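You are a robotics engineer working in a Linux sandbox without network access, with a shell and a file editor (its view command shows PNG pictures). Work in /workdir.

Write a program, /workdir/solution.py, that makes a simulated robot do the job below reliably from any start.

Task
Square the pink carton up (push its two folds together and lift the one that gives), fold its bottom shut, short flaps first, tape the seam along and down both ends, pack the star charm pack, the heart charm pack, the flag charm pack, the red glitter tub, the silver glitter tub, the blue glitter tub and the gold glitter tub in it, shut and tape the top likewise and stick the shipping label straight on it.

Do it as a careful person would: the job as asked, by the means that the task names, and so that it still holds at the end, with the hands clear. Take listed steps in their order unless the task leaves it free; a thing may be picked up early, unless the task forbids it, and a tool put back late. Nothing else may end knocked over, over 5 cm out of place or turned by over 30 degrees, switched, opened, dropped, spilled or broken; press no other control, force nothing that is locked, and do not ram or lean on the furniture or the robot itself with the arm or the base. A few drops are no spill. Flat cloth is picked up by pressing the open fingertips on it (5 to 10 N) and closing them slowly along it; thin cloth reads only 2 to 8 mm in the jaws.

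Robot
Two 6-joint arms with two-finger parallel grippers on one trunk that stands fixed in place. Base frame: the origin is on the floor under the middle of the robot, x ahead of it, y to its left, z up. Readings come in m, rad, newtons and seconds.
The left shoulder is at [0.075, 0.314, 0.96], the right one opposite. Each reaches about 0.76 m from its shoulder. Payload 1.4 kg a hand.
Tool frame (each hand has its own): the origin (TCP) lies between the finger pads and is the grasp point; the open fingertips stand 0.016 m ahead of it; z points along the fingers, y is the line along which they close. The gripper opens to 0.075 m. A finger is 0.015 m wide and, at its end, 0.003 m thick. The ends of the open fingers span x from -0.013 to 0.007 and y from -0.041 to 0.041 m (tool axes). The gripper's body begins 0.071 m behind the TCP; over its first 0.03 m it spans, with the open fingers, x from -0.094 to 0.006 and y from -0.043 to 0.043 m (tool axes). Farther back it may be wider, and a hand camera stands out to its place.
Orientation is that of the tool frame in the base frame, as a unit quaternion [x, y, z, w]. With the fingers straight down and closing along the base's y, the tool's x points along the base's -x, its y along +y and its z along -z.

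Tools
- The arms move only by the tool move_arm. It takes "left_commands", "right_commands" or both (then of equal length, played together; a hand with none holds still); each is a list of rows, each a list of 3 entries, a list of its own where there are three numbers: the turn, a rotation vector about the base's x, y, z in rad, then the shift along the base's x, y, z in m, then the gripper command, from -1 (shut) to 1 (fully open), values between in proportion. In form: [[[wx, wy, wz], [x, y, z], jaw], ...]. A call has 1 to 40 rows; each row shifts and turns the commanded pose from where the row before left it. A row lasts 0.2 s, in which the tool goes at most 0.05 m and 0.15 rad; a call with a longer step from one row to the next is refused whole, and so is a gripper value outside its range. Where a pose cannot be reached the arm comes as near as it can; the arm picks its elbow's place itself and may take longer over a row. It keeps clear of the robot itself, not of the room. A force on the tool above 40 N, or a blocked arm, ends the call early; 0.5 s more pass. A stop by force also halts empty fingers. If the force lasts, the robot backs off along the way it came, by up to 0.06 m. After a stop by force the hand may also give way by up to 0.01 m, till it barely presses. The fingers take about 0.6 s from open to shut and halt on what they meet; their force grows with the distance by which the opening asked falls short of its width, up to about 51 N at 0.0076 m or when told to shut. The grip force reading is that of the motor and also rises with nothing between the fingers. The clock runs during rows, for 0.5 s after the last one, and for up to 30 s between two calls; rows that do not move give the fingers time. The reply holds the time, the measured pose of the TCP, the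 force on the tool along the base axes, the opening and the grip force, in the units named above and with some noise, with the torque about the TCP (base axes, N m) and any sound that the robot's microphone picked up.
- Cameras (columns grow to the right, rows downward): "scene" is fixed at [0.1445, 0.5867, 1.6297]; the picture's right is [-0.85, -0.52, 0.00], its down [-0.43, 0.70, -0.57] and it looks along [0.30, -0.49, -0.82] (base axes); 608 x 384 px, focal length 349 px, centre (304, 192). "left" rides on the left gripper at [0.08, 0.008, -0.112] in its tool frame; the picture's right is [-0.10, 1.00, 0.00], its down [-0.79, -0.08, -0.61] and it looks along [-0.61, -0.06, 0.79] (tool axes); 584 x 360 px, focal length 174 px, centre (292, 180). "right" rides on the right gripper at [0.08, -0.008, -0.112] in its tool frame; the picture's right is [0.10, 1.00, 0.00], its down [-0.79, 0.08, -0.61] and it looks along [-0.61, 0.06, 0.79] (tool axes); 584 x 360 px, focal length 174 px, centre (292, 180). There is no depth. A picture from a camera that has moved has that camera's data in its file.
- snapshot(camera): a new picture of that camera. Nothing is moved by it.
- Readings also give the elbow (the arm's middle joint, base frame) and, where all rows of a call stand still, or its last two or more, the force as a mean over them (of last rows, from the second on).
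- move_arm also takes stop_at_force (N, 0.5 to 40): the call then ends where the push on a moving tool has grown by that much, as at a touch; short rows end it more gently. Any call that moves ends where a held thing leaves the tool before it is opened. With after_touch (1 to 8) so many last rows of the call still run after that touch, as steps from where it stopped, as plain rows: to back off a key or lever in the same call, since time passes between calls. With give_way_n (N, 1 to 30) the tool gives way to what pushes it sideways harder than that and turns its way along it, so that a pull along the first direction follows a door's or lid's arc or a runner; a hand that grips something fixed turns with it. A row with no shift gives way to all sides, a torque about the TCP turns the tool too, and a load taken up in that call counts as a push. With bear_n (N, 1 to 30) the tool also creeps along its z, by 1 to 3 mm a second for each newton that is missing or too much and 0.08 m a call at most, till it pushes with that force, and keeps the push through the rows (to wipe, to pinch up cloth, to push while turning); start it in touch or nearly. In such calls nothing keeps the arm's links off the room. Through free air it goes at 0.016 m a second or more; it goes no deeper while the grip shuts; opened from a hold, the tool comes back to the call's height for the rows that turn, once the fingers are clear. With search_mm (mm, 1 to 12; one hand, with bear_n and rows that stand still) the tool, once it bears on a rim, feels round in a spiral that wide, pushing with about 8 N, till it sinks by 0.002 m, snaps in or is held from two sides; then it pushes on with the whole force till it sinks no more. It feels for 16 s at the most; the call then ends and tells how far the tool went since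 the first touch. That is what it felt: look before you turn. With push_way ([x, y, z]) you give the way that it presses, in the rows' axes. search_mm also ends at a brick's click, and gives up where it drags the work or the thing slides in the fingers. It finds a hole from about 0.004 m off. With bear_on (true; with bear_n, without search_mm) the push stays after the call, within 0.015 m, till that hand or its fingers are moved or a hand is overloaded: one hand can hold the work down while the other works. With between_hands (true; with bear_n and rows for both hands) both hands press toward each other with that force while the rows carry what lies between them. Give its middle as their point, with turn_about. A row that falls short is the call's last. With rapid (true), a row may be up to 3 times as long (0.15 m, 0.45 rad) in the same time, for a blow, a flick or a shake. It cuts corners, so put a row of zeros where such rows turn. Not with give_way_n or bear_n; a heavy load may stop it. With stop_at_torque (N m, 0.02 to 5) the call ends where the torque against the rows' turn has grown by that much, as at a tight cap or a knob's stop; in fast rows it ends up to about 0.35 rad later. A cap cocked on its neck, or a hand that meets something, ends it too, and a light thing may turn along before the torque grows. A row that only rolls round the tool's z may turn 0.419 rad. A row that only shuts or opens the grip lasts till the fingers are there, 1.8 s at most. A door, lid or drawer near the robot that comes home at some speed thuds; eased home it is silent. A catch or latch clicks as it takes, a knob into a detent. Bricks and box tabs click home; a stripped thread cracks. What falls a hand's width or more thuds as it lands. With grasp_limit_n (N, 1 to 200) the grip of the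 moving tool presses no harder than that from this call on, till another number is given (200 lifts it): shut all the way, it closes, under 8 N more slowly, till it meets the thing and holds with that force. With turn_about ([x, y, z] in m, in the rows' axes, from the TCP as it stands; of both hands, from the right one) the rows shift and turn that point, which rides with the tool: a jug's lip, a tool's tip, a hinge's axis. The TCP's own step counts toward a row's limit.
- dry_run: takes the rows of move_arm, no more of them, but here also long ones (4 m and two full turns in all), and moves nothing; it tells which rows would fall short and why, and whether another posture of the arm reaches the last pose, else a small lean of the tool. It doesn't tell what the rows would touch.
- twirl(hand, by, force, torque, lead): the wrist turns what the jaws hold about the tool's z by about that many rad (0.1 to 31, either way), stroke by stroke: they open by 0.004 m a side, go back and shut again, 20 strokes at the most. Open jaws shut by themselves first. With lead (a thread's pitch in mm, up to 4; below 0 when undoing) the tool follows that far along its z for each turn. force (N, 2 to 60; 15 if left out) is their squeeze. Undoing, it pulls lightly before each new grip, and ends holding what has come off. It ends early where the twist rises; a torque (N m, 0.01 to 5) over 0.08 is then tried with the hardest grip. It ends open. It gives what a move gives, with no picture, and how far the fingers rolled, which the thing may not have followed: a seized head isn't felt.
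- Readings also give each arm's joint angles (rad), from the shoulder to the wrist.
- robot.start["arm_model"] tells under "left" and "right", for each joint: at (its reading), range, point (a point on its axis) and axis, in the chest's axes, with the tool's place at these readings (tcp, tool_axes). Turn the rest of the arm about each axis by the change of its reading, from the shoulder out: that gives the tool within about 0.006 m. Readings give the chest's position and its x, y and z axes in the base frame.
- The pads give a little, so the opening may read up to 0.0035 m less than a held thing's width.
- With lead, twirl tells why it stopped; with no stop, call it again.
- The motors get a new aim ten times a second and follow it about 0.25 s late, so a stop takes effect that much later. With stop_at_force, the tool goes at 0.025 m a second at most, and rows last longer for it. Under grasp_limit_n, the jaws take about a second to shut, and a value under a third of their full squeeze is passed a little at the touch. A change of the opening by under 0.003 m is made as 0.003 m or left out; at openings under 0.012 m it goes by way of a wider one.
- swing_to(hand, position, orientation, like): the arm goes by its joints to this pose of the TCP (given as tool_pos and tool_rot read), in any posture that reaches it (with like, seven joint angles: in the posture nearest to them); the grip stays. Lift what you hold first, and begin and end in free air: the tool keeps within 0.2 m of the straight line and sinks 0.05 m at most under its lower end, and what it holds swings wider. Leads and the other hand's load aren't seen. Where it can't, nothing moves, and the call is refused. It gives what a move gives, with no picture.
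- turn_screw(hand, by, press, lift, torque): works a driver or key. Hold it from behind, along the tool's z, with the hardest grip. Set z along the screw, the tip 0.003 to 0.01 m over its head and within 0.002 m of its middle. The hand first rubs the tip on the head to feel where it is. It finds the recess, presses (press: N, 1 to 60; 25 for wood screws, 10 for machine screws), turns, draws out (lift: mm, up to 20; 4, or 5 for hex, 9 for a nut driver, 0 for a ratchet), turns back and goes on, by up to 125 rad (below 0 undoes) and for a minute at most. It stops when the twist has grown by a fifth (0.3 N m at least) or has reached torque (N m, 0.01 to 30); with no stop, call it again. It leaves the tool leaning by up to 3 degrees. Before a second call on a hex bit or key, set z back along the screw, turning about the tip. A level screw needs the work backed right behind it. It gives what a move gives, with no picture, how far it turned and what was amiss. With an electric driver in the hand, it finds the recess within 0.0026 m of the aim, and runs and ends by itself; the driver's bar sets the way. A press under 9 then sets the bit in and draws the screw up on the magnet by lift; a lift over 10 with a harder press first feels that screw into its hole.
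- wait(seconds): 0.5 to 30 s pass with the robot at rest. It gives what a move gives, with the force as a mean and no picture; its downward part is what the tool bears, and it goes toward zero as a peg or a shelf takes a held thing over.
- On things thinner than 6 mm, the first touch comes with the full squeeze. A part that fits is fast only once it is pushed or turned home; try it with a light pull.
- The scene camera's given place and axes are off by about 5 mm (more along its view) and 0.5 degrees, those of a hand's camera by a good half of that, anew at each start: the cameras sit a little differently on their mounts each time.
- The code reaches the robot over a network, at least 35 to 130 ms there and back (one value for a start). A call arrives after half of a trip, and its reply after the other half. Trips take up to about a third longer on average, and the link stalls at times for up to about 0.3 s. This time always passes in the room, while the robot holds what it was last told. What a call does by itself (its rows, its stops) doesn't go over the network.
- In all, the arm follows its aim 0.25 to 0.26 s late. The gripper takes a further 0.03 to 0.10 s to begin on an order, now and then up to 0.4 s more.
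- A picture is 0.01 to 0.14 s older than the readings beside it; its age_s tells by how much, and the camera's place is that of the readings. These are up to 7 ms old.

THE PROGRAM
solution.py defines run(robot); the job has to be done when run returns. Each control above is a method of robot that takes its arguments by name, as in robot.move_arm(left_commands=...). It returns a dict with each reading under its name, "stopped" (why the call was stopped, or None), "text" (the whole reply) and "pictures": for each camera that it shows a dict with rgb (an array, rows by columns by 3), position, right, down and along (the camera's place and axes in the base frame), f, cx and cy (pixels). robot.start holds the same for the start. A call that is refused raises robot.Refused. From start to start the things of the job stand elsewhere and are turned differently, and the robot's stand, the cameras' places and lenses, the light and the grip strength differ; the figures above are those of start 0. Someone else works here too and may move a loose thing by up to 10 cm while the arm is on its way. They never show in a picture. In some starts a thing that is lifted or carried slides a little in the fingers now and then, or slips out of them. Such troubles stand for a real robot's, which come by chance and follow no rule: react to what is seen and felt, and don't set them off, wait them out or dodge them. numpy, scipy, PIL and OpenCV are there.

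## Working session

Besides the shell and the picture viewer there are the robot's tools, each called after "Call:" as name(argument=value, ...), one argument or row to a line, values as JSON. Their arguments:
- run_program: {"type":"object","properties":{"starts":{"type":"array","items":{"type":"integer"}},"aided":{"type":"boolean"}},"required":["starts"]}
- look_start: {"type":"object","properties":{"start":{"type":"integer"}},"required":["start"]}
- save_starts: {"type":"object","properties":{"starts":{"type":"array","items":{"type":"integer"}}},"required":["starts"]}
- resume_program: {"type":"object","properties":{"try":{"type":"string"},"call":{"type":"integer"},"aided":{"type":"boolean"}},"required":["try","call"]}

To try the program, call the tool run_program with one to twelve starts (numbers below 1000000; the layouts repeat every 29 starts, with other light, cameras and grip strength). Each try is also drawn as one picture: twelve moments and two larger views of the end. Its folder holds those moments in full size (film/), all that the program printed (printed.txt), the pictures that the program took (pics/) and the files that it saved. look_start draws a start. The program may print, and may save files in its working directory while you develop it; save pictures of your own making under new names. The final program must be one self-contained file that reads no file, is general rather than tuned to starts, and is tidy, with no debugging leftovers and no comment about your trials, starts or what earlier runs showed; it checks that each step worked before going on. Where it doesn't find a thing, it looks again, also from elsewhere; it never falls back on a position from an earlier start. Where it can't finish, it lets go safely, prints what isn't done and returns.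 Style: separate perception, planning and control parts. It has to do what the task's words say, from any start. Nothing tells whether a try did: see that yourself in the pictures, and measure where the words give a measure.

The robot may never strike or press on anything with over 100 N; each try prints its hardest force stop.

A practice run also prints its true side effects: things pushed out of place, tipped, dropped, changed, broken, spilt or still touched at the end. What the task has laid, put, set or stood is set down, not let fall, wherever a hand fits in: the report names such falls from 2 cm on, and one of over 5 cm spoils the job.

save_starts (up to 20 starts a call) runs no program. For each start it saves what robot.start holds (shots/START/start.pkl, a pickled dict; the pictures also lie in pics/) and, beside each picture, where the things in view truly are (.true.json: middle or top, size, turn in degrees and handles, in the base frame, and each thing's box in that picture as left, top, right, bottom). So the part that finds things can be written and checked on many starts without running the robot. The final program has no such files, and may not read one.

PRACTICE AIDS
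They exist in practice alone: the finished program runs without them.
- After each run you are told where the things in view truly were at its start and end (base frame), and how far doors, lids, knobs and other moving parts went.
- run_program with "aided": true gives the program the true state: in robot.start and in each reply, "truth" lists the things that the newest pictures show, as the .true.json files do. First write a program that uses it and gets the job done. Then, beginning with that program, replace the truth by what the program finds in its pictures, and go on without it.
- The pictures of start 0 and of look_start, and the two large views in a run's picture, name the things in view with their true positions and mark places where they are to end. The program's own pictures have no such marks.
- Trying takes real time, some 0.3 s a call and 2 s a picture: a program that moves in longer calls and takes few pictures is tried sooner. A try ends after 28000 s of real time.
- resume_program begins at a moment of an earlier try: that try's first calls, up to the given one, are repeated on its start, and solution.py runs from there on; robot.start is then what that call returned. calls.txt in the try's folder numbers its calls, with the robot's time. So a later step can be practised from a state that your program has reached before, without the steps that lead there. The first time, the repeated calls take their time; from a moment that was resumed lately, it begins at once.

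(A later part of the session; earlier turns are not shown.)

```bash
cd /workdir; for s in 5 11 18 24; do echo "=== $s"; awk '/== 4 square/{p=1} p' runs/060_start$s/printed.txt | grep -v "glitter\|charm" | grep "carton \[\|TROUBLE\|==\|start_long\|tuck\|!" | cut -c1-210 | head -22; done
```

```text
=== 5
== 4 square the carton up: t=186.8 call 161
   carton [35, 36] (513,-211) y-79 l9 f(-2,0,4,1) a0.79 n128 err(-1,4,0) 0.1 | C(514,-215,742) y-79 t0 bw=99 lw=81 rw=81
   carton [37, 38, 39] (506,-178) y-86 l8 f(5,-13,4,-1) a0.85 n233 err(0,1,1) -0.1 | C(582,-184,866) y94 t90 bbf=-16 bw=99 lw=81 rw=81
== 5 stand it bottom up: t=213.5 call 177
   carton [40, 41, 42] (523,-172) y-93 l4 f(3,-17,1,28) a0.84 n219 err(1,0,1) 0.1 | C(598,-181,866) y87 t90 bbf=-16 bw=95 lbf=24 lw=85 rw=85
   carton [43, 44, 45] (526,-187) y-93 l6 f(3,-17,29,27) a0.82 n216 err(1,1,1) -0.0 | C(601,-200,866) y87 t90 bbf=-16 bw=98 lbf=24 lw=82 rbf=24 rw=82
   carton [46, 47, 48] (529,-191) y-94 l2 f(3,-19,66,68) a0.82 n230 err(0,0,1) -0.3 | C(606,-199,866) y86 t90 bbf=-16 bw=93 lbf=67 lw=87 rbf=72 rw=87
== 6 fold the bottom's short flaps: t=266.7 call 220
## TROUBLE call 220 t=267 start the bottom's first long flap: the left hand can't reach where it has to go ['cleared:54', 'start_long_flap:156', 'go:19', 'travel:206', 'expect:18']
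   carton [49, 50, 51] (531,-190) y-94 l3 f(2,-19,73,70) a0.82 n224 err(2,0,1) -0.3 | C(606,-199,866) y86 t90 bbf=-16 bw=93 lbf=67 lw=87
   carton [49, 50, 51] (531,-190) y-94 l3 f(2,-20,72,67) a0.81 n222 err(1,-1,1) -0.5 | C(606,-199,866) y86 t90 bbf=-16 bw=93 lbf=67 lw=87
   carton [52, 53, 54] (529,-190) y-94 l2 f(3,-19,72,70) a0.80 n218 err(0,0,1) -0.3 | C(606,-199,866) y86 t90 bbf=-16 bw=93 lbf=67 lw=87 rbf=72 rw=87
## TROUBLE call 230 t=276 start the bottom's first long flap: the left hand can't reach where it has to go ['cleared:54', 'start_long_flap:156', 'go:19', 'travel:206', 'expect:18']
   carton [55, 56, 57] (531,-190) y-94 l3 f(2,-19,74,67) a0.82 n225 err(2,0,1) -0.2 | C(606,-199,866) y86 t90 bbf=-16 bw=93 lbf=67 lw=87
   carton [55, 56, 57] (532,-190) y-94 l3 f(2,-20,74,68) a0.82 n226 err(2,0,1) -0.3 | C(606,-199,866) y86 t90 bbf=-16 bw=93 lbf=67 lw=87
   carton [58, 59, 60] (530,-190) y-94 l2 f(4,-18,73,69) a0.80 n217 err(0,1,1) -0.2 | C(606,-199,866) y86 t90 bbf=-16 bw=93 lbf=67 lw=87 rbf=72 rw=87
## TROUBLE call 240 t=286 start the bottom's first long flap: the left hand can't reach where it has to go ['cleared:54', 'start_long_flap:156', 'go:19', 'travel:206', 'expect:18']
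TROUBLE start the bottom's first long flap : the left hand can't reach where it has to go @ ['persist:87', 'cleared:54', 'start_long_flap:156', 'go:19']
=== 11
== 4 square the carton up: t=206.2 call 179
   carton [41, 42] (482,-186) y-83 l8 f(-2,5,6,2) a0.87 n163 err(0,3,0) -0.3 | C(482,-189,742) y-83 t0 bw=98 lw=82 rw=82
   carton [43, 44, 45] (460,-177) y-86 l7 f(6,-13,2,0) a0.83 n256 err(2,0,1) 0.0 | C(535,-181,866) y94 t90 bbf=-16 bw=97 lw=83 rw=83
== 5 stand it bottom up: t=232.4 call 195
   carton [46, 47, 48] (469,-170) y-90 l5 f(4,-18,3,29) a0.79 n238 err(1,1,1) -0.9 | C(544,-177,866) y91 t90 bbf=-16 bw=95 lbf=24 lw=85 rw=85
   carton [49, 50, 51] (475,-181) y-89 l6 f(4,-18,30,27) a0.78 n233 err(2,0,1) -0.5 | C(549,-188,866) y91 t90 bbf=-16 bw=96 lbf=24 lw=84 rbf=24 rw=84
   carton [52, 53, 54] (481,-180) y-90 l2 f(4,-19,68,66) a0.88 n277 err(3,2,1) -0.8 | C(555,-185,866) y91 t90 bbf=-16 bw=92 lbf=69 lw=88 rbf=70 rw=88
== 6 fold the bottom's short flaps: t=285.5 call 238
      ! {'left hand out of reach, approached as far as the arm can': 'row 8 (row 8: the arm is stretched; short by 0.012 m and 0.035 rad)'}
## TROUBLE call 239 t=288 start the bottom's first long flap: the arm was stopped: left hand out of reach, approached as far as the arm can ['cleared:54', 'start_long_flap:156', 'go:19', 'travel:212', 'move:130
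      ! {'left hand out of reach, approached as far as the arm can': 'row 2 (row 2: the arm is stretched; short by 0.012 m and 0.0 rad)'}
## TROUBLE call 240 t=289 start the bottom's first long flap: the arm was stopped: left hand out of reach, approached as far as the arm can ['recover:76', 'let_go:67', 'back_off:45', 'move:130', 'play:153']
      ! {'left hand out of reach, approached as far as the arm can': 'row 2 (row 2: the arm is stretched; short by 0.011 m and 0.0 rad)'}
## TROUBLE call 242 t=290 start the bottom's first long flap: the arm was stopped: left hand out of reach, approached as far as the arm can ['recover:76', 'let_go:67', 'back_off:45', 'move:130', 'play:153']
TROUBLE start the bottom's first long flap : the arm was stopped: left hand out of reach, approached as far as the arm can @ ['persist:86', 'recover:76', 'let_go:67', 'back_off:45']
      ! {'left hand out of reach, approached as far as the arm can': 'row 3 (row 3: the arm is stretched; short by 0.011 m and 0.0 rad)'}
## TROUBLE call 245 t=291 withdraw: the arm was stopped: left hand out of reach, approached as far as the arm can ['let_go:67', 'back_off:45', 'move:130', 'play:153']
      ! {'left hand out of reach, approached as far as the arm can': "row 2 (row 2: the arm can't take that pose from this posture; short by 0.011 m and 0.0 rad)"}
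## TROUBLE call 246 t=292 withdraw: the arm was stopped: left hand out of reach, approached as far as the arm can ['let_go:67', 'back_off:45', 'move:130', 'play:153']
      ! {'left hand out of reach, approached as far as the arm can': "row 2 (row 2: the arm can't take that pose from this posture; short by 0.012 m and 0.0 rad)"}
## TROUBLE call 247 t=293 withdraw: the arm was stopped: left hand out of reach, approached as far as the arm can ['let_go:67', 'back_off:45', 'move:130', 'play:153']
=== 18
== 4 square the carton up: t=136.7 call 119
   carton [29, 30] (417,-106) y-86 l11 f(-2,4,-2,1) a0.86 n137 err(1,6,0) 0.6 | C(416,-112,742) y-87 t0 bw=101 lw=79 rw=79
   carton [31, 32, 33] (463,-169) y-86 l8 f(3,-13,-1,0) a0.86 n196 err(1,2,1) -1.1 | C(539,-177,866) y95 t90 bbf=-18 bw=99 rw=81
== 5 stand it bottom up: t=161.6 call 135
   carton [34, 35, 36] (478,-161) y-91 l7 f(3,-19,-1,28) a0.79 n193 err(2,3,1) 0.4 | C(553,-174,866) y89 t90 bbf=-18 bw=96 lbf=24 rw=84
   carton [37, 38, 39] (480,-170) y-91 l7 f(2,-18,27,27) a0.80 n189 err(1,2,1) 0.4 | C(555,-182,866) y89 t90 bbf=-18 bw=97 lbf=24 rbf=24 rw=83
   carton [40, 41, 42] (483,-173) y-90 l2 f(4,-19,67,66) a0.85 n203 err(0,2,1) 0.6 | C(559,-179,866) y89 t90 bbf=-18 bw=93 lbf=67 rbf=68 rw=87
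== 6 fold the bottom's short flaps: t=213.6 call 178
      ! {'left hand out of reach, approached as far as the arm can': 'row 7 (row 7: the arm is stretched; short by 0.011 m and 0.052 rad)'}
## TROUBLE call 179 t=216 start the bottom's first long flap: the arm was stopped: left hand out of reach, approached as far as the arm can ['cleared:54', 'start_long_flap:156', 'go:19', 'travel:212', 'move:130
      ! {'left hand out of reach, approached as far as the arm can': 'row 3 (row 3: the arm is stretched; short by 0.011 m and 0.0 rad)'}
## TROUBLE call 180 t=217 start the bottom's first long flap: the arm was stopped: left hand out of reach, approached as far as the arm can ['recover:76', 'let_go:67', 'back_off:45', 'move:130', 'play:153']
      ! {'left hand out of reach, approached as far as the arm can': 'row 2 (row 2: the arm is stretched; short by 0.008 m and 0.0 rad)'}
## TROUBLE call 182 t=218 start the bottom's first long flap: the arm was stopped: left hand out of reach, approached as far as the arm can ['recover:76', 'let_go:67', 'back_off:45', 'move:130', 'play:153']
TROUBLE start the bottom's first long flap : the arm was stopped: left hand out of reach, approached as far as the arm can @ ['persist:86', 'recover:76', 'let_go:67', 'back_off:45']
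      ! {'left hand out of reach, approached as far as the arm can': 'row 2 (row 2: the arm is stretched; short by 0.012 m and 0.0 rad)'}
## TROUBLE call 185 t=219 withdraw: the arm was stopped: left hand out of reach, approached as far as the arm can ['let_go:67', 'back_off:45', 'move:130', 'play:153']
      ! {'left hand out of reach, approached as far as the arm can': "row 2 (row 2: the arm can't take that pose from this posture; short by 0.011 m and 0.0 rad)"}
## TROUBLE call 186 t=220 withdraw: the arm was stopped: left hand out of reach, approached as far as the arm can ['let_go:67', 'back_off:45', 'move:130', 'play:153']
      ! {'left hand out of reach, approached as far as the arm can': "row 2 (row 2: the arm can't take that pose from this posture; short by 0.012 m and 0.0 rad)"}
## TROUBLE call 187 t=221 withdraw: the arm was stopped: left hand out of reach, approached as far as the arm can ['let_go:67', 'back_off:45', 'move:130', 'play:153']
=== 24
== 4 square the carton up: t=298.9 call 249
   carton [54, 55] (509,-231) y-89 l11 f(0,6,-1,2) a0.90 n159 err(-2,4,0) 0.6 | C(511,-235,742) y-90 t0 bw=101 lw=79 rw=79
   carton [56, 57, 58] (505,-178) y-85 l8 f(5,-15,3,5) a0.87 n225 err(0,1,1) 0.7 | C(582,-183,866) y94 t90 bbf=-16 bw=99 lw=81 rw=81
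== 5 stand it bottom up: t=325.5 call 265
   carton [59, 60, 61] (522,-172) y-93 l5 f(2,-15,2,27) a0.88 n208 err(1,1,1) -0.1 | C(597,-184,866) y87 t90 bbf=-16 bw=95 lbf=23 lw=85 rw=85
   carton [62, 63, 64] (526,-183) y-93 l7 f(2,-14,28,26) a0.81 n197 err(1,1,1) -0.3 | C(601,-197,866) y87 t90 bbf=-16 bw=97 lbf=23 lw=83 rbf=24 rw=83
   carton [65, 66, 67] (530,-185) y-95 l2 f(2,-17,67,67) a0.84 n234 err(0,2,1) 0.4 | C(606,-196,866) y85 t90 bbf=-16 bw=93 lbf=66 lw=87 rbf=76 rw=87
== 6 fold the bottom's short flaps: t=379.1 call 308
## TROUBLE call 308 t=379 start the bottom's first long flap: the left hand can't reach where it has to go ['cleared:54', 'start_long_flap:156', 'go:19', 'travel:206', 'expect:18']
   carton [68, 69, 70] (531,-185) y-94 l2 f(1,-15,76,74) a0.87 n212 err(2,2,1) 0.8 | C(606,-196,866) y85 t90 bbf=-16 bw=93 lbf=66 lw=87
   carton [68, 69, 70] (532,-185) y-94 l2 f(2,-15,75,66) a0.84 n206 err(2,2,1) 0.7 | C(606,-196,866) y85 t90 bbf=-16 bw=93 lbf=66 lw=87
   carton [71, 72, 73] (531,-185) y-95 l2 f(2,-18,77,74) a0.82 n229 err(1,2,1) 0.4 | C(606,-196,866) y85 t90 bbf=-16 bw=93 lbf=66 lw=87 rbf=76 rw=87
      ! {'left hand out of reach, approached as far as the arm can': "row 21 (row 21: the arm can't take that pose from this posture; short by 0.005 m and 0.122 rad)"}
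## TROUBLE call 319 t=394 start the bottom's first long flap: the arm was stopped: left hand out of reach, approached as far as the arm can ['cleared:54', 'start_long_flap:156', 'go:19', 'travel:212', 'move:130
   carton [74, 75, 76] (531,-184) y-94 l3 f(1,-15,77,67) a0.84 n203 err(2,3,1) 0.8 | C(606,-196,866) y85 t90 bbf=-16 bw=93 lbf=66 lw=87
   carton [74, 75, 76] (531,-184) y-94 l3 f(1,-15,77,67) a0.84 n203 err(2,3,1) 0.8 | C(606,-196,866) y85 t90 bbf=-16 bw=93 lbf=66 lw=87
   carton [77, 78, 79] (530,-184) y-95 l2 f(2,-18,78,67) a0.80 n223 err(0,3,1) 0.5 | C(606,-196,866) y85 t90 bbf=-16 bw=93 lbf=66 lw=87 rbf=76 rw=87
## TROUBLE call 331 t=407 start the bottom's first long flap: the left hand can't reach where it has to go ['cleared:54', 'start_long_flap:156', 'go:19', 'travel:206', 'expect:18']
TROUBLE start the bottom's first long flap : the left hand can't reach where it has to go @ ['persist:87', 'cleared:54', 'start_long_flap:156', 'go:19']
```

```bash
cd /workdir; cat prog/f_poses.py
```

```text
from e_routes import *

# ---------------------------------------------------------------------------------------------------------------------
# Planning: where the hands look from, and where things are put
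# ---------------------------------------------------------------------------------------------------------------------

REST = {hand: frame((0.3, 0.42 * SIDE[hand], 0.98), pointing(0, 20)) for hand in HANDS}
# Joint values that show the flat carton under widely different turns of each wrist joint.
CALIBRATION = {"left": [(0.72, -0.03, 2.58, -0.67, 1.26, -1.58), (0.38, -0.25, 2.28, 0.17, 0.86, -0.66),
                        (0.14, 0.72, 1.28, 1.02, 0.6, 0.34), (1.02, 0.94, 1.03, 0.26, 1.57, 1.59),
                        (0.5, 0.13, 2.58, -0.6, 1.26, 1.69), (1.03, 0.69, 0.9, 1.17, 2.18, 0.06),
                        (1.14, 1.27, 0.67, 0.06, 2.15, -0.92)],
               "right": [(-0.32, 0.02, 2.58, -0.75, 1.69, -1.56), (-0.66, 0.07, 2.07, 0.48, 1.0, -0.82),
                         (-0.91, 0.63, 1.66, 0.93, 0.44, -0.46), (-0.12, 0.66, 1.41, 1.22, 1.03, 0.39),
                         (1.06, 0.61, 1.61, 0.93, 2.56, -0.74), (0.86, 0.36, 1.88, 0.77, 2.56, 1.1),
                         (0.6, 0.0, 2.57, -0.64, 1.84, 1.56)]}
OVER_GOODS = [frame((x, 0.12, z), pointing(0, pitch)) for x, z, pitch in ((0.32, 0.92, 0), (0.46, 0.92, 12), (0.56, 0.93, 26))]
OVER_GUN = [frame((x, -0.56, 0.95), pointing(-20, pitch)) for x, pitch in ((0.36, 8), (0.5, 24))]
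UNSURVEYED = FURNITURE + [Solid(frame(), (0.2, -1, 0), (1, 1, 0.83)), Solid(frame(), (0.6, -0.6, 0), (1, 0.1, 1.05))]
HOVER = 0.07 * Z
BRUSHING = -0.6
ACROSS, PACKING, SLANT = -85.0, -78.0, -40.0


@dataclass
class Scene:
    """What is known of the table. `goods` holds what stands on it; `gun` is None while it is in the hand.

    `becoming` holds the other shapes that the carton may have while it is being worked on.
    """

    carton: Carton
    goods: dict
    gun: np.ndarray
    label: Thing
    front: float
    clutter: list
    side: float = 0.28
    packed: tuple = ()
    becoming: tuple = ()

    def solids(self, *without):
        """All obstacles but the named ones."""
        named = {"table": [TABLE_TOP], "carton": [self.carton.solid()], "gun": [] if self.gun is None else Gun.solids(self.gun)}
        named.update((kind, [thing.solid()]) for kind, thing in self.goods.items())
        return STAND + self.clutter + [solid for name in named if name not in without for solid in named[name]]

    def bench(self):
        """The place, within reach of both hands, at which the carton is worked on."""
        return vec(np.clip(self.front + 0.17, 0.445, 0.5), -0.165)

    def handover(self):
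        """The place beside the carton at which the left hand sets goods down for the right one."""
        return vec(max(0.38, self.front + 0.06), 0.085)

    def working_room(self):
        """What the carton sweeps as it is turned round and over."""
        return [Solid(upright(self.bench(), 0), (-x, -y, 0), (x, y, 0.2)) for x, y in ((0.15, 0.13), (0.09, 0.165))]

    def missing(self):
        return [kind for kind in GOODS if kind not in self.goods and kind not in self.packed]


def room(hand, *poses):
    return min(ARMS[hand].solve(T)[1] for T in poses)


def spheres_at(hand, T, opening, load=()):
    return balls(hand, ARMS[hand].solve(T)[0], opening, load)


def swept(hand, poses, opening):
    """Boxes round those parts of a hand that come down among the things on the table."""
    low = [ball for T in poses for ball in spheres_at(hand, T, opening) if ball[2] - ball[3] < TABLE + 0.075]
    return [Solid(frame(ball[:3]), -ball[3] - vec(0, 0, 0.012), (ball[3], ball[3], 0.1)) for ball in low]


def merit(hand, poses, solids, opening, enough=0.012):
    """How comfortable poses are: 1 when they are well within reach and clear of the solids, under 0 when they are not.

    Down to BRUSHING, only the generous wrapping of the hand is in the way, not the hand itself.
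    """
    reach = room(hand, *poses) / 0.25 - 0.2
    if reach < 0:
        return reach - 10
    free = min(clearance(spheres_at(hand, T, opening), solids) for T in poses) / enough + 0.4
    return min(reach, 1) * min(free, 1) if free > 0 else free


def eye(target, distance, R):
    """The pose in which a hand's camera sees a point from a distance, clear of its own fingers."""
    return frame(np.asarray(target) - R @ (vec(0.08, 0, -0.112) + distance * vec(-sin(12), 0, cos(12))), R)


def vantage(hand, carton, solids):
    """A pose from which a hand sees the whole carton from its own side."""
    target = np.vstack(carton.parts()).mean(0)
    options = [eye(target, distance, pointing(-SIDE[hand] * yaw, pitch))
               for distance in (0.38, 0.42, 0.34) for pitch in (35, 45, 25) for yaw in (60, 50, 70, 40)]
    return max(options, key=lambda T: merit(hand, [T], solids, 0.075, 0.06))


def over_carton(hand, carton, solids):
    """A pose from which a hand sees the floor of the open carton."""
    options = [eye(vec(*carton.place, TABLE), distance, pointing(-SIDE[hand] * yaw, pitch))
               for distance in (0.38, 0.35) for pitch in (5, 12, 20) for yaw in (12, 40, 70)]
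    return max(options, key=lambda T: merit(hand, [T], solids, 0.075))


def first_in_reach(hand, *poses):
    """The first of the poses that a hand reaches with some room, else the one that it comes nearest to."""
    return max(poses, key=lambda T: min(room(hand, T), 0.08))


def retreat(hand, T, top):
    """Poses that take a hand back from where it works, and up to a height if it reaches that."""
    back = shifted(backed(T, 0.025), 0.015 * Z)
    rise = np.clip(top - back[2, 3], 0.03, 0.2)
    options = [shifted(backed(back, farther), share * rise * Z) for share in (1, 0.6, 0.3) for farther in (0, 0.04)]
    return [pose for pose in (back, next((pose for pose in options if room(hand, pose) > 0.05), back)) if room(hand, pose) > 0] or [T]


def opening_for(thing):
    return min(2 * thing.kind.half + 0.024, 0.075)


def hover(T):
    """Above a grasp, and for a slanting one somewhat nearer."""
    return shifted(T, HOVER - 0.02 * T[:3, 2] * [1, 1, 0])


def comfort(hand, thing, T, solids):
    return merit(hand, [T, hover(T)], solids, opening_for(thing))


def best_grasp(hand, thing, solids):
    """The most comfortable way to take a thing from above by two opposite sides, and its merit.

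    Far things are taken with the hand slanting, nearer than by their middle, and if need be a little askew.
    """
    yaws = sorted(wrap(thing.yaw + np.arange(0, 360, thing.kind.symmetry or 15)), key=lambda yaw: abs(yaw + 25 * SIDE[hand]))
    best = -np.inf, None
    for pitch, askew, worth in ((12, 0, 1), (0, 0, 1), (24, 0, 1), (-15, 0, 1), (36, 0, 0.95), (44, 0, 0.9), (50, 0, 0.8),
                                (50, 12, 0.5), (50, -12, 0.5)):
        short = (thing.kind.half - 0.016) * (pitch > 45)
        for yaw in yaws:
            if best[0] < worth:
                T = upright(thing.place, yaw + askew) @ frame((-short, 0, 0.0225), pointing(0, pitch))
                value = comfort(hand, thing, T, solids)
                best = max(best, (min(value, value * worth), T), key=lambda option: option[0])
    return best[::-1]


def best_release(hand, thing, grasp, places, solids, fits):
    """Where among the places a thing held in a grasp is best set down: the thing as it then stands, and the pose."""
    held, best = inv(upright(thing.place, thing.yaw)) @ grasp, (0.0, None, None)
    for rank, place in enumerate(places):
        worth = 1 - 0.5 * rank / len(places)
        for turn in (0, 15, -15, 30, -30, 45, -45, 60, -60):
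            there, T = Thing(thing.kind, place, thing.yaw + turn), upright(place, thing.yaw + turn) @ held
            if best[0] < worth and (value := worth * comfort(hand, there, T, solids)) > best[0]:
                best = max(best, (value * fits(there), there, T), key=lambda option: option[0])
    return best[1:]


def stowing_grasp(thing, solids):
    """The best grasp in which the right hand leans over a thing nearly as it has to inside the carton, and its merit."""
    best = -np.inf, None
    for slack, worth in ((0, 1), (6, 0.8), (-6, 0.8), (11, 0.5), (-11, 0.5)):
        for yaw in thing.yaw + np.arange(0, 360, thing.kind.symmetry or 15):
            if best[0] < worth:
                T = upright(thing.place, yaw) @ frame(Stowage.grip(thing.kind) * Z, pointing(0, slack - Stowage.SLOTS[thing.kind][3]))
                value = comfort("right", thing, T, solids)
                best = max(best, (min(value, value * worth), T), key=lambda option: option[0])
    return best[::-1]


def access(thing, scene):
    """The merit with which a thing can be taken once the carton stands open for packing."""
    solids = STAND + scene.clutter + [Carton(scene.bench(), PACKING, floored=True).folded(near=-27, far=-27).solid()]
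    value = best_grasp("left", thing, solids)[1]
    return value if value > 0.3 else max(value, stowing_grasp(thing, solids)[1])


def footprint(thing):
    return np.array([[*thing.place, TABLE + 0.02, thing.kind.half * (1.3 if thing.kind.symmetry else 1)]])


def free_places(thing, scene, wanted, keep_out):
    """Places on the table with room round them, from the nearest to the one wanted on."""
    places = grid((scene.front + 0.06, -0.1), (scene.front + 0.37, scene.side - 0.045), TABLE + 0.02, 0.015).reshape(-1, 3)
    size = footprint(thing)[0, 3]
    free = np.min([solid.distance(places) for solid in scene.solids("table", thing.kind)], 0) - size
    allowed = np.min([solid.distance(places) for solid in keep_out], 0) > size + 0.008
    cost = np.linalg.norm(places[:, :2] - wanted, axis=1) + 10 * (0.03 - free).clip(0)
    return [places[k, :2] for k in np.argsort(cost) if allowed[k] and free[k] > 0.01][:80]


def gun_grip(way):
    """The tool in the gun's frame: for carrying with a given pitch, or for taping with the camera over the roll."""
    return frame(Gun.GRIP, pointing(180, -28) if way == "taping" else pointing(0, way))


def gun_merit(G, way, scene):
    T = G @ gun_grip(way)
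    return merit("right", [T, hover(T)], scene.solids("table", "gun"), 0.06)


def gun_berth(scene, way, taping, keep_out):
    """A place to which the gun can be carried in a grip, out of the way, and if asked for, be taken up for taping."""
    solids, best = scene.solids("table", "gun") + keep_out, (0.1, None)
    dispenser = Solid(upright((scene.front + 0.27, scene.gun[1, 3] - 0.15), 0), (0, -1, 0), (1, 0, 0.1))
    for x, y, yaw in itertools.product(np.arange(0.03, 0.2, 0.02), np.arange(-0.8, -0.42, 0.02), range(-10, 60, 5)):
        G = upright((scene.front + x, y), yaw, Gun.HEIGHT) @ frame(-Gun.GRIP * [1, 1, 0])
        if room("right", G @ gun_grip("taping" if taping else way)) > 0.2:
            value = min(clearance(Gun.spheres(G), solids + [dispenser]) / 0.03, 1 - 0.3 * gap(G, scene.gun)[0])
            if value > best[0]:
                value *= min(gun_merit(G, grip, scene) for grip in (way, "taping")[:1 + taping])
                best = (value, G) if value > best[0] else best
    return best[1]


# ---------------------------------------------------------------------------------------------------------------------
# Planning: the hands on the carton
# ---------------------------------------------------------------------------------------------------------------------


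def fingertip(p, R, at=(0.0, 0.0)):
    """The pose that brings a point of the fingertips' end to p."""
    return frame(p, R) @ frame(-TIP - vec(*at, 0))


def touching(p, normal, R):
    """The pose in which the shut fingertips touch a surface at p."""
    return fingertip(p - min((TIP_CORNERS - TIP) @ R.T @ normal) * normal, R)


class Folds:
    """Poses at the two folds of the lying carton, by y and z across it; the right fingers cradle theirs as it rises."""

    LEFT, RIGHT, CRADLE, ARM = LONG / 2 + 0.002, -LONG / 2 - SHORT - 0.002, 0.05, SHORT + 0.002

    def __init__(self, carton):
        self.frame = upright(carton.place, carton.yaw + 90)
        self.across, self.hinge = self.frame[:3, 1], vec(-LONG / 2, 0.003)
        self.x, self.pitch, self.ease = np.interp(carton.place[0], [0.35, 0.5], [0.03, -0.02]), 20.0, 0.0
        while self.pitch < 40 and room("left", shifted(self.left(), HOVER)) < 0.25:
            self.pitch += 2
        while self.ease < 1.2 and room("right", shifted(self.right(), HOVER), self.lifting(60)[0]) < 0.12:
            self.ease += 0.1

    def left(self):
        """The left fingertip on the table beside its fold."""
        return self.frame @ fingertip((self.x, self.LEFT + 0.01, 0), pointing(15, self.pitch, -38), (0.007, -0.003))

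    def right(self, y=RIGHT - 0.012, z=0.005, angle=0.0):
        """The corner of the right hand's lower finger at a point: to begin with, as high as the notch in the fold."""
        risen = ramp(angle, 25, 75)
        R = pointing((12 - 8 * self.ease) * (1 - risen), 25 + 2 * self.ease - 10 * risen * (1 - self.ease), self.roll(angle))
        return self.frame @ fingertip((self.x, y, z), R, (-0.008, -self.CRADLE / 2))

    def roll(self, angle):
        return np.interp(angle, [20, 60, 90, 145], vec(35, 45, 45, 20) - self.ease * vec(9, 7, 0, 0))

    def room(self):
        """What the two hands take up beside the folds."""
        return swept("left", [self.left(), shifted(self.left(), 0.02 * self.across)], 0) + \
            swept("right", [self.right(), shifted(self.right(), -0.02 * self.across)], self.CRADLE)

    def feel(self, T):
        """Takes the place of the hinge from the pose in which the right finger touches its fold."""
        fold = apply(inv(self.frame) @ T, TIP + [-0.008, -self.CRADLE / 2, 0])[1:]
        self.hinge = fold + self.ARM * vec(cos(2), -sin(2))

    def lifting(self, angle, out=0.0):
        """The right hand's pose and push when its wall stands at an angle to the table."""
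        fold = self.hinge + self.ARM * vec(-cos(angle), sin(angle))
        risen, roll = ramp(angle, 25, 75), self.roll(angle)
        depth = risen * self.CRADLE / 2 / np.tan(np.radians(max(angle, 90) / 2)) - out
        p = fold + depth * vec(sin(roll), -cos(roll)) - ramp(angle, 60, 90) * self.CRADLE / 2 * vec(cos(roll), sin(roll))
        way = unit(vec(0, *(self.hinge + [LONG, 0] - fold)) if angle <= 100 else vec(0, 0.3, -1))
        return self.right(*p, angle), self.frame[:3, :3] @ way * np.interp(angle, [12, 30, 60, 100, 110], [20, 10, 4, 4, 6])


FLAP_GRIP = frame((-0.055, 0, 0), axes(X, y=-Z))


def upper_flap_grip(carton):
    """Poses in which the right hand takes the near flap of the lying carton's upper wall and bends it up."""
    edge = apply(carton.flap("left"), (0, 0, FLAP))
    R = rot(Z, carton.yaw + 90) @ rot(Y, 50) @ FLAP_GRIP[:3, :3]
    around = frame(edge + 0.018 * R[:, 2] - 0.02 * R[:, 1], R)
    return backed(around, 0.06), around, frame(edge + 0.02 * R[:, 2] + rot(Z, carton.yaw + 90) @ vec(0.012, 0, 0.05), R)


def standing_grip(carton, flare, inward, rise):
    """The hand on that same flap, now the standing carton's right one."""
    hinge = carton.frame() @ frame((0, inward - SHORT / 2 - BOARD / 2, 0.003 + rise))
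    return hinge @ frame(R=rot(Z, -90) @ rot(Y, 90 + flare)) @ FLAP_GRIP


def partway(carton, goal, s):
    return replace(carton, place=carton.place + s * (goal.place - carton.place), yaw=carton.yaw + s * (goal.yaw - carton.yaw))


def apart(carton, other):
    return np.linalg.norm(carton.place - other.place) > 0.01 or abs(carton.yaw - other.yaw) > 3


def squaring_place(scene):
    """The flat carton, slid as little as gives the hands room at its folds and at its near flap."""
    usual = replace(scene.carton, place=vec(max(0.43, scene.front + 0.15), -0.2), yaw=-90.0)
    for share, margin in ((0, 0.0), (0.5, 0.015), (0.75, 0.015)):
        carton = partway(scene.carton, usual, share)
        left = spheres_at("left", Folds(carton).left(), 0)
        right = np.vstack([spheres_at("right", T, 0.075) for T in upper_flap_grip(replace(carton, lean=6.0))])
        if min(clearance(left, STAND + scene.clutter), clearance(right, STAND) - 0.02) > margin:
            return carton
    return usual


def sliding(carton, hand, height=0.0):
    """A hand's shut fingertips on the flat carton, toward its own side."""
    def pose(pitch, height):
        point = apply(upright(carton.place, carton.yaw + 90), (-0.015, 0.145 * SIDE[hand] - SHORT / 2, 2 * BOARD + height))
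        return touching(point, Z, pointing(-40 * SIDE[hand], pitch))

    return pose(least_pitch(hand, lambda pitch: pose(pitch, 0.06), 20 if hand == "left" else 5), height)


def hinge_axes(carton, side):
    """A wall's outward normal, and the direction along it that leads away from the robot."""
    F = carton.flap(side, 0)
    return F[:3, 1], F[:3, 0] * np.sign(F[0, 0])


def on_flap(carton, side, angle, R, reach, along, out=0.0):
    """The shut fingertips on a flap's outer face, so far from its hinge and so far along it."""
    F = carton.flap(side, angle)
    return touching(apply(F, (0, BOARD / 2 + out, reach)) + along * hinge_axes(carton, side)[1], F[:3, 1], R)


def ramping(carton, side, angle, out=0.0):
    """The sloping flank of the right hand's shut fingers on the edge of a short flap: it bears down on it steeply."""
    normal, along = hinge_axes(carton, side)
    R = axes(-Z + 0.36 * (along + normal), x=normal - 0.25 * along * (side == "near"))
    F, flank = carton.flap(side, angle), R @ vec(-sin(43), 0, -cos(43))
    up = flank / np.linalg.norm(flank - (flank @ along) * along) if flank @ F[:3, 1] < 0 else F[:3, 2]
    lift = BOARD / 2 + out + max(0, -0.015 * R[:, 0] @ F[:3, 1])
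    return fingertip(apply(F, (0, lift, FLAP - 0.001)) - 0.011 * up, R, (-0.008, 0))


def overbending(carton, hand, angle, out=0.0):
    """A hand's shut fingertips on the short flap at its own side; the hand leans further where it has far to reach."""
    side, lean, forward, offset = ("near", 0.65, 0.53, 0.025) if hand == "left" else ("far", 0.47, 0.32, 0.01)
    normal, along = hinge_axes(carton, side)
    skew = 0.3 if hand == "left" else 0.55 * ramp(angle, 85, 10) * carton.floored
    for ease in np.arange(0, 0.5, 0.02):
        R = axes(-Z - (lean + ease * ramp(angle, 130, 70)) * normal + (forward + ease) * along, x=normal - skew * along)
        T = on_flap(carton, side, angle, R, 0.065, offset, out)
        if room(hand, T) > 0.25:
            break
    return T


def between_flaps(carton, angle, height=0.0):
    """The open right hand, leaning so that one fingertip lies on the near short flap, the other's flank on the far one's edge."""
    F = carton.frame()
    point = apply(carton.flap("near", angle), (0, BOARD / 2, 0.055)) - 0.032 * F[:3, 1] + height * Z
    return fingertip(point, F[:3, :3] @ rot(Y, 27) @ axes(vec(0, sin(22), -cos(22)), x=-Y), (0.007, 0.0375))


class FlapGrip:
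    """The left hand gripping the long flap at its side by the near end; the hand lies flatter where it has far to reach."""

    def __init__(self, carton):
        self.lean = least_pitch("left", lambda lean: self.pose(carton, carton.angle("left"), 0.06, lean), 66)

    def pose(self, carton, angle, off=0.0, lean=None):
        F, along, lean = carton.flap("left", angle), carton.frame()[:3, 0], lean or self.lean
        return frame(apply(F, (0.05 + off) * Z) - (0.088 + 0.3 * off) * along, axes(sin(lean) * along - cos(lean) * F[:3, 2], x=-along))


def flap_push(carton, side, angle, rest):
    """The force that holds a long flap at an angle against the spring of its crease."""
    return -carton.flap(side, angle)[:3, 1] * np.clip(0.17 * (angle - rest), 0, 0.06 * max(angle, 0) + 1.2)


def least_pitch(hand, pose, lowest, enough=0.22):
    """The least pitch, from the lowest on, at which a hand has room in pose(pitch)."""
    return next((pitch for pitch in np.arange(lowest, lowest + 24, 1.5) if room(hand, pose(pitch)) > enough), lowest + 24)


def pressing(carton, side, angle, out=0.0):
    """A hand's shut fingertips on the long flap at its own side."""
    def pose(pitch):
        R = pointing(carton.yaw - 25, pitch) if side == "left" else pointing(carton.yaw + 15, pitch, np.interp(angle, [0, 90], [42, 35]))
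        return on_flap(carton, side, angle, R, np.interp(angle, [40, 90], [0.063, 0.055]), -0.02, out)

    return pose(least_pitch(side, pose, np.interp(angle, [35, 90], [52, 40]) if side == "left" else 20))


def astride(carton, angle, height=0.0):
    """The left hand's pose and opening when its fingertips bear on both long flaps near their near ends."""
    span = SHORT + BOARD * (1 + cos(angle))
    opening = min(0.075, span - 2 * 0.057 * sin(angle))
    reach = min(FLAP, (span - opening) / 2 / sin(angle))

    def pose(pitch):
        return carton.frame() @ fingertip((-0.075, 0, reach * cos(angle) + BOARD / 2 + height), pointing(-8, pitch), (0.007, 0))

    return pose(least_pitch("left", pose, 37)), opening


def crossing(carton):
    """The left hand's way from the flaps' near ends to beside the seam, round the hand that holds the gun."""
    start, end, R = astride(carton, 90)[0], steadying(carton, 0.025), carton.frame()[:3, :3]
    return [shifted(start, R @ vec(-0.01, 0.005, 0.012)), shifted(blend(start, end, 0.5), R @ vec(-0.015, 0.02, 0.007)), end]


def steadying(carton, height=0.0):
    """The left hand's shut fingertips on the shut end, beside the tape's way."""
    def pose(pitch):
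        return carton.frame() @ touching(vec(-0.025, 0.055, BOARD / 2 + height), Z, pointing(-43, pitch, 0, -47))

    return pose(least_pitch("left", pose, 47))


class Seam:
    """The roller's way up the far wall, along the seam and down the near wall.

    A station is (along, height, the gun's tilt, the slope of the surface), in the carton's frame. `felt` tells for
    each of the three faces how much farther out than it was seen the roller has met it.
    """

    END, TOP, TAIL = LONG / 2 + BOARD + 0.01, BOARD / 2 + 0.01, -0.056
    READY, START = (END + 0.045, 0.0, 74, 90), (END, TAIL, 76, 90)
    RISE = [(END, -0.042, 75, 90), (END, -0.025, 74, 90), (END, -0.006, 72, 90)]
    CREST, ONSET = [(END - 0.003, TOP - 0.005, 71, 45), (END - 0.02, TOP, 70, 0)], [(0.07, TOP, 70, 0), (0.043, TOP, 68, 0)]
    RUN = [(0.0, TOP, 58, 0), (-0.04, TOP, 47, 0), (-0.075, TOP, 39, 0), (-0.106, TOP, 36, 0)]
    BRINK, BEYOND, UNDER = (0.004 - END, TOP, 36, 0), (-END, TOP - 0.003, 36, -90), (-END, -0.009, 36, -90)
    FALL = [(-END, -0.03, 38, -90), (-END, TAIL, 40, -90)]
    CUT = [(-END, TAIL, 50, -90), (-END, TAIL, 58, -90), (-END, TAIL, 65, -90), (-END, TAIL, 72, -90)]

    def __init__(self, carton):
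        self.frame, self.felt = carton.frame(), {90: 0.0, 0: 0.0, -90: 0.0}

    def normal(self, station):
        return self.frame[:3, :3] @ vec(sin(station[3]), 0, cos(station[3]))

    def gun(self, station, out=0.0):
        along, height, tilt, _ = station
        roller = along + self.felt[90] * (along > 0.08) - self.felt[-90] * (along < 0), 0, height + self.felt[0]
        return shifted(self.frame @ frame(roller, rot(Y, tilt) @ rot(X, 90)) @ frame(-Gun.ROLLER), out * self.normal(station))

    def within_reach(self):
        return room("right", *(self.gun(station) @ gun_grip("taping") for station in (self.READY, self.START, *self.CREST))) > 0.12

    def miss(self, station, G):
        """How far the roller of a gun is from a station."""
        return apply(G, Gun.ROLLER) - apply(self.gun(station), Gun.ROLLER)

    def feel(self, station, G):
        """Shifts the way to where the roller has met a face, unless that is too far off to be the carton."""
        miss = self.miss(station, G) @ self.normal(station)
        if station[3] in self.felt and abs(self.felt[station[3]] + miss) < 0.025:
            self.felt[station[3]] += miss


class Pinch:
    """Both hands' shut fingertips on opposite walls of the carton that stands bottom up: on its sides or on its ends.

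    On the ends the tips lie on with their whole edge, whose friction is enough to tilt the lifted carton.
    """

    CARRIED = 46.0

    def __init__(self, ends):
        self.ends = ends
        self.normals = {hand: SIDE[hand] * (-X if ends else Y) for hand in HANDS}
        middle, half = (vec(0, -0.004, -0.038), LONG / 2) if ends else (vec(-0.055, 0, -0.02), SHORT / 2)
        self.middle, self.half = middle, half + BOARD

    def facing(self, hand, yaw, tilt):
        if self.ends:
            lean = 42 if hand == "left" else np.interp(yaw, [-85, -55], [38, 27])
            return pointing(yaw + 90, np.interp(tilt, [0, self.CARRIED, 90], [58, 58 - self.CARRIED, 28]), -SIDE[hand] * lean)
        if hand == "left":
            return pointing(yaw, 55, np.interp(yaw, [-58, -20], [-17, -38]), -45)
        return pointing(yaw, np.interp(yaw, [-58, -20], [-10, 25]), 32, 20)

    def poses(self, carton, out=0.0, tilt=0.0, lift=0.0):
        """The hands' poses and outward normals, with the carton tilted away from the robot on its farther lower edge."""
        edge = frame((0, SHORT / 2 + BOARD, -carton.depth()))
        F = shifted(carton.frame() @ edge @ frame(R=rot(X, -tilt)) @ inv(edge), lift * Z)
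        return {hand: (touching(apply(F, self.middle + (self.half + out) * normal), F[:3, :3] @ normal,
                                self.facing(hand, carton.yaw, tilt)), F[:3, :3] @ normal) for hand, normal in self.normals.items()}


def flaring(carton, hand, angle, off=0.0):
    """A hand's shut fingertips on the inner face of the short flap at its own side, and the push that bends it out."""
    side = "near" if hand == "left" else "far"

    def pose(pitch, F):
        point = apply(F, (0, -BOARD / 2 - off, 0.06)) - 0.01 * hinge_axes(carton, side)[1]
        return touching(point, -F[:3, 1], pointing(carton.yaw + 90 - 25 * (hand == "left"), pitch))

    pitch = least_pitch(hand, lambda pitch: shifted(pose(pitch, carton.flap(side, 15)), 0.045 * Z), 27 if hand == "left" else 15)
    F = carton.flap(side, angle)
    return pose(pitch, F), F[:3, 1] * (0 if off else 1 - 0.06 * angle)


class Stowage:
    """How the goods lie in the carton, in one layer, and how the right hand gets them there between the walls.

    A slot is (x, y, yaw, the hand's lean along the carton, its lean across it), in the carton's frame.
    """

    SLOTS = dict(zip(GOODS, [(-0.067, 0.034, -10, 22, 14), (0.068, 0.031, 12, 18, 14), (0.001, 0.033, 12, 5, 14),
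                             (-0.083, -0.023, 0, 22, 0), (0.083, -0.023, 0, 22, 0), (-0.034, -0.022, 0, 15, 0),
                             (0.034, -0.021, 0, 8, 2)]))
    FLOOR = 2 * BOARD

    @staticmethod
    def grip(kind):
        return 0.025 if kind.symmetry else 0.029

    @classmethod
    def way(cls, carton, kind):
        """Poses from above the flaps down to where the thing is let go."""
        x, y, yaw, lean, roll = cls.SLOTS[kind]
        stations = ((0.8 * x, 0, 0.19), 14), ((0.85 * x, 0.3 * y, 0.09), max(roll, 5)), ((x, 0.9 * y, 0.045), roll), ((x, y, 0.006), roll)
        floor = upright(carton.place, carton.yaw, TABLE + cls.FLOOR + cls.grip(kind))
        return [floor @ frame(p, rot(Z, yaw) @ rot(X, across) @ pointing(180 * (x > 0), -lean)) for p, across in stations]


class Sticker:
    """The label in the left fingers, which pinch its free end, askew if the carton or the reach asks for that.

    Poses are given in the frame of the label as it lies on the feeder, or as it is to lie beside the carton's seam.
    """

    def __init__(self, scene):
        self.feeder = upright(scene.label.place, wrap(scene.label.yaw, 180), TABLE + LABEL.height)
        solids = [solid for solid in scene.solids() if solid.distance(self.feeder[:3, 3]) > 0.01]
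        self.merit = -np.inf
        for askew, dip in itertools.product((-15, -30, -45, -60), (16, 22, 28)):
            T = self.feeder @ self.pinch(dip, askew=askew)
            value = merit("left", [T, backed(T, 0.04)], solids, 0.03)
            if value > self.merit + 0.05:
                self.merit, self.askew, self.dip = value, askew, dip

    @staticmethod
    def place(carton):
        return carton.frame() @ frame((-0.005, 0.037, BOARD / 2))

    def pinch(self, dip, forward=0.0, up=0.0, askew=None):
        R = rot(Y, dip) @ pointing(self.askew if askew is None else askew, 90, 0, 90)
        return fingertip((forward - 0.034, 0, up), R)

    def peeling(self):
        return [self.feeder @ self.pinch(*at) for at in ((self.dip + 6, 0.001, 0.018), (32, 0.006, 0.045), (32, 0.006, 0.085))]

    def laying(self, carton):
        """From above the carton down to where the far part of the label lies on it."""
        return [self.place(carton) @ self.pinch(*at) for at in ((28, 0.009, 0.085), (28, 0.009, 0.045), (24, 0.004, 0.022), (22, 0.001, 0.009))]

    @classmethod
    def pinning(cls, carton, height=0.0):
        """The right hand's shut fingertips on the label's far half."""
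        def pose(pitch, height):
            return cls.place(carton) @ touching(vec(0.018, 0, height), Z, pointing(70, pitch))

        return pose(least_pitch("right", lambda pitch: pose(pitch, 0.09), 22), height)

    @classmethod
    def stroking(cls, carton, along, height=0.0):
        """The left hand's fingertips side by side on the label."""
        def pose(pitch, along, height):
            return cls.place(carton) @ fingertip((along, 0, height), pointing(0, pitch), (0.007, 0))

        return pose(least_pitch("left", lambda pitch: pose(pitch, 0.04, 0.03), 37), along, height)

    @staticmethod
    def anchoring(carton, height=0.0):
        """The right hand's shut fingertips on the other flap, where they keep the carton from being dragged along."""
        return carton.frame() @ touching(vec(0.0, -0.045, BOARD / 2 + height), Z, pointing(15, 15, 32))
```

```bash
cd /workdir; cat rw.py; cat prog/g_rig.py
```

```text
import sys; sys.path.insert(0,'/workdir/prog')
from z_job import *
np.set_printoptions(precision=2,suppress=True,linewidth=200)
def fg(carton, angle, off=0.0, lean=66):
    F, along = carton.flap("left", angle), carton.frame()[:3, 0]
    z = sin(lean) * along - cos(lean) * F[:3, 2]
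    return frame(apply(F, (0.05 + off) * Z) - (0.088 + 0.3 * off) * along, axes(z, x=-along))
def wedge(carton,h,across=-0.025,lean=22,tilt=27):
    R=rot(Y,tilt)@axes(vec(0, sin(lean), -cos(lean)), x=-Y)
    s=-np.sign(R[0,1])
    return carton.frame()@fingertip((-0.058,across,h),R,(0,s*0.0375))
for floored in (False,True):
  for x in (0.44,0.5,0.53):
    for yaw in (-88,-78,-65,-45):
        c=Carton(vec(x,-0.165),yaw,floored=floored)
        print(floored,x,yaw,'left',[np.array([room('left',fg(c,a,o,l)) for a,o in ((0,0.06),(0,0),(45,0),(70,0),(36,0.06))]) for l in (66,52)],'right',np.array([room('right',wedge(c,h)) for h in (0.12,0.04,-0.007)]),
          'apart %.3f'%min(np.min(np.linalg.norm(A[:,None,:3]-B[None,:,:3],axis=2)-A[:,None,3]-B[None,:,3]) for A,B in [(spheres_at('left',fg(c,a),0.004),spheres_at('right',wedge(c,h),0.075)) for a in (0,45) for h in (0.05,-0.007)]))
print(ARMS['left'].solve(fg(Carton(vec(0.5,-0.165),-85),70))[0],ARMS['left'].solve(fg(Carton(vec(0.5,-0.165),-85),0))[0])
from f_poses import *
from scipy.spatial.transform import Rotation

# ---------------------------------------------------------------------------------------------------------------------
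# Control: the two soft arms, moved by true poses and by the forces they are to exert
# ---------------------------------------------------------------------------------------------------------------------

NO_PUSH = np.zeros(3)
OPEN, SHUT = 1.0, -1.0


class Trouble(Exception):
    """A step did not work."""


def expect(condition, complaint):
    if not condition:
        raise Trouble(complaint)


def read_pose(reply, hand):
    return frame(reply[hand + "_tool_pos"], Rotation.from_quat(reply[hand + "_tool_rot"]).as_matrix())


def jaw_for(opening):
    return float(np.clip(opening / 0.0375 - 1, -1, 1))


class Hand:
    """What one hand is told to do: its true pose (aim), its jaw and its push; `sent` is the pose the robot holds."""

    def __init__(self, bias, read, opening):
        self.arm, self.bias, self.trim = bias.arm, bias, np.zeros(6)
        self.aim, self.sent, self.jaw, self.push = bias.true(read), read, jaw_for(opening), NO_PUSH
        self.lapsed, self.adrift = None, True
        self.carry()

    def carry(self, load=(), weight=0.0, balance=TIP, point=TIP):
        """Declares the spheres round a load, its weight, its centre of mass and the point that pushes."""
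        self.load, self.weight, self.balance, self.point = load, weight, balance, point

    def effort(self, T, push):
        """The joint torques that bear the load and exert the push."""
        if not self.weight and not push.any():
            return np.zeros(6)
        q = self.arm.solve(T)[0]
        return self.arm.torques(q, self.point, push) + self.arm.torques(q, self.balance, self.weight * Z)

    def command(self, T, push):
        """The pose to send so that the soft, offset joints come to T under that effort."""
        return self.bias.read(T, self.trim + self.effort(T, push) * (1 / Arm.STIFFNESS + Arm.FLEX))

    def steps(self, rows):
        """The rows of move_arm that lead through the given absolute rows."""
        steps, self.lapsed = [], None
        for sent, self.jaw, self.aim, self.push in rows:
            distance, angle = gap(self.sent, sent)
            sent = blend(self.sent, sent, 1 / max(1, distance / 0.0499, angle / 0.1499))
            steps.append([rotvec(sent[:3, :3] @ self.sent[:3, :3].T).tolist(),
                          (sent[:3, 3] - self.sent[:3, 3]).tolist(), float(self.jaw)])
            self.sent = sent
        return steps

    def states(self, legs):
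        """The (pose, jaw, push) after each leg; a leg is a pose, a jaw value, a push or a tuple of these."""
        states = [(self.aim, self.jaw, self.push)]
        for leg in legs if isinstance(legs, list) else [legs]:
            parts = {np.ndim(part): part for part in (leg if isinstance(leg, tuple) else [leg])}
            pose, jaw, push = states[-1]
            states.append((parts.get(2, pose), parts.get(0, jaw), parts.get(1, NO_PUSH if 2 in parts else push)))
        return states


class Rig:
    """Moves the arms and takes pictures."""

    def __init__(self, robot, biases):
        self.robot, self.now, self.heard = robot, robot.start, ""
        self.hands = {name: Hand(biases[name], read_pose(self.now, name), self.opening(name)) for name in HANDS}

    def pose(self, name):
        hand = self.hands[name]
        return hand.bias.true(read_pose(self.now, name), -Arm.FLEX * hand.effort(hand.aim, hand.push))

    def aim(self, name):
        return self.hands[name].aim

    def lag(self, name):
        return self.pose(name)[:3, 3] - self.aim(name)[:3, 3]

    def opening(self, name):
        return self.now[name + "_width"]

    def spheres(self, name, loaded=True):
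        return spheres_at(name, self.aim(name), self.opening(name), self.hands[name].load if loaded else ())

    def set_biases(self, biases):
        for name, hand in self.hands.items():
            hand.aim, hand.bias = biases[name].true(hand.bias.read(hand.aim)), biases[name]

    def rows(self, plans, speed, turn):
        """Rows (sent pose, jaw, aim, push) for plans with equally many legs, which the hands run in step."""
        rows = {name: [] for name in plans}
        sent = {name: self.hands[name].sent for name in plans}
        for index in range(1, len(next(iter(plans.values())))):
            count, extra = 1, {}
            for name, states in plans.items():
                hand, (A, _, a), (B, _, b) = self.hands[name], states[index - 1], states[index]
                extra[name] = inv(hand.command(A, a)) @ sent[name]
                fine = [sent[name]] + [hand.command(blend(A, B, s), a + s * (b - a)) for s in (1 / 3, 2 / 3, 1)]
                distance, angle = 3 * np.max(list(map(gap, fine, fine[1:])), 0)
                count = max(count, distance / 0.046, angle / 0.138, *(vec(*gap(A, B)) / vec(speed, turn) / 0.2))
            count = int(np.ceil(count - 1e-6))
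            for name, states in plans.items():
                (A, _, a), (B, jaw, b) = states[index - 1], states[index]
                for s in np.arange(1, count + 1) / count:
                    T, push = blend(A, B, s), a + s * (b - a)
                    sent[name] = self.hands[name].command(T, push) @ blend(extra[name], np.eye(4), s)
                    rows[name].append((sent[name], jaw, T, push))
        return rows

    def move(self, legs, speed=0.23, turn=0.69, hold=0):
        """Runs the legs given for each hand, then `hold` rows at rest; raises Trouble if the robot ends them early."""
        plans = {name: self.hands[name].states(legs[name]) for name in legs}
        if len({len(states) for states in plans.values()}) == 1:
            rows = self.rows(plans, speed, turn)
        else:
            rows = {name: self.rows({name: states}, speed, turn)[name] for name, states in plans.items()}
        count = max(map(len, rows.values())) + hold
        self.play({name: own + own[-1:] * (count - len(own)) for name, own in rows.items()}, count)

    def play(self, rows, count):
        first = 0
        while first < count:
            for name, hand in self.hands.items():
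                if name not in rows and hand.lapsed is not None:
                    rows[name] = [hand.lapsed] * count
            commands = {name + "_commands": self.hands[name].steps(rows[name][first:first + 40]) for name in rows}
            self.now = self.robot.move_arm(**commands)
            self.heard += " " + str(self.now.get("heard", ""))
            why = self.now["stopped"] or next((key for key in self.now if "out of reach" in key), "")
            if not why:
                first += 40
                continue
            harmless = "left the tool" in why and not any(len(hand.load) for hand in self.hands.values())
            for name, hand in self.hands.items():
                if name not in rows:
                    hand.lapsed = (hand.sent, hand.jaw, hand.aim, hand.push)
                elif not harmless:
                    hand.aim, hand.push, hand.trim = self.pose(name), NO_PUSH, np.zeros(6)
                hand.sent, hand.adrift = read_pose(self.now, name), True
            if not harmless:
                raise Trouble("the arm was stopped: " + why)
            row = re.search(r"row (\d+)", why)
            first = min(first + (int(row[1]) - 1 if row else 39), count - 1)

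    def correct(self, *names, gain=0.8):
        """Leans the next commands against what the joints lag behind, up to a bounded effort."""
        for name in names:
            hand = self.hands[name]
            lag = hand.arm.solve(hand.aim)[0] - hand.arm.solve(self.pose(name))[0]
            hand.trim = np.clip(hand.trim + gain * lag, -Arm.EFFORT / Arm.STIFFNESS, Arm.EFFORT / Arm.STIFFNESS)

    def relax(self, *names):
        for name in names or HANDS:
            self.hands[name].trim = np.zeros(6)

    def slacken(self):
        """Gives up every push and aim: the hands are to stay where they are."""
        for name, hand in self.hands.items():
            hand.aim, hand.push, hand.trim, hand.lapsed = self.pose(name), NO_PUSH, np.zeros(6), None

    def track(self, legs, **pace):
        """Moves and then corrects the lag, so that a path of such moves is held under load."""
        self.move(legs, **pace)
        self.correct(*legs)

    def touch_down(self, names, depth):
        """Lowers hands in small steps, each till it is felt to bear on something; tells whether all do within a depth."""
        free = {name: self.now[name + "_contact_force"][2] for name in names}
        for _ in range(round(depth / 0.002)):
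            self.move({name: shifted(self.aim(name), -0.002 * Z) for name in free})
            free = {name: force for name, force in free.items() if self.now[name + "_contact_force"][2] < force + 6}
            if not free:
                return True
        return False

    def anchor(self, name):
        """In free air, makes the pose that the robot holds known again after a stop."""
        hand = self.hands[name]
        if hand.adrift:
            sent = hand.command(hand.aim, NO_PUSH)
            try:
                self.now = self.robot.swing_to(hand=name, position=sent[:3, 3].tolist(),
                                               orientation=Rotation.from_matrix(sent[:3, :3]).as_quat().tolist())
            except self.robot.Refused:
                return
            hand.sent, hand.lapsed, hand.adrift = sent, None, bool(self.now["stopped"])

    def travel(self, goals, solids, jaw=None):
        """Takes one or both hands to poses in free air, round the solids and each other."""
        self.relax(*goals)
        legs = {}
        for name, goal in goals.items():
            hand, other = self.hands[name], OTHER[name]
            expect(hand.arm.solve(goal)[1] > 0, f"the {name} hand can't reach where it has to go")
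            opening = self.opening(name) if jaw is None else (jaw + 1) * 0.0375
            obstacle = self.spheres(other) if other not in goals else None
            legs[name], _ = route(name, hand.aim, goal, solids, opening, hand.load, obstacle)
            if jaw is not None:
                legs[name][0] = (legs[name][0], jaw)
        self.move(legs, hold=1)
        for name in goals:
            self.anchor(name)

    def snapshot(self, camera):
        return self.robot.snapshot(camera=camera)["pictures"][camera]
```

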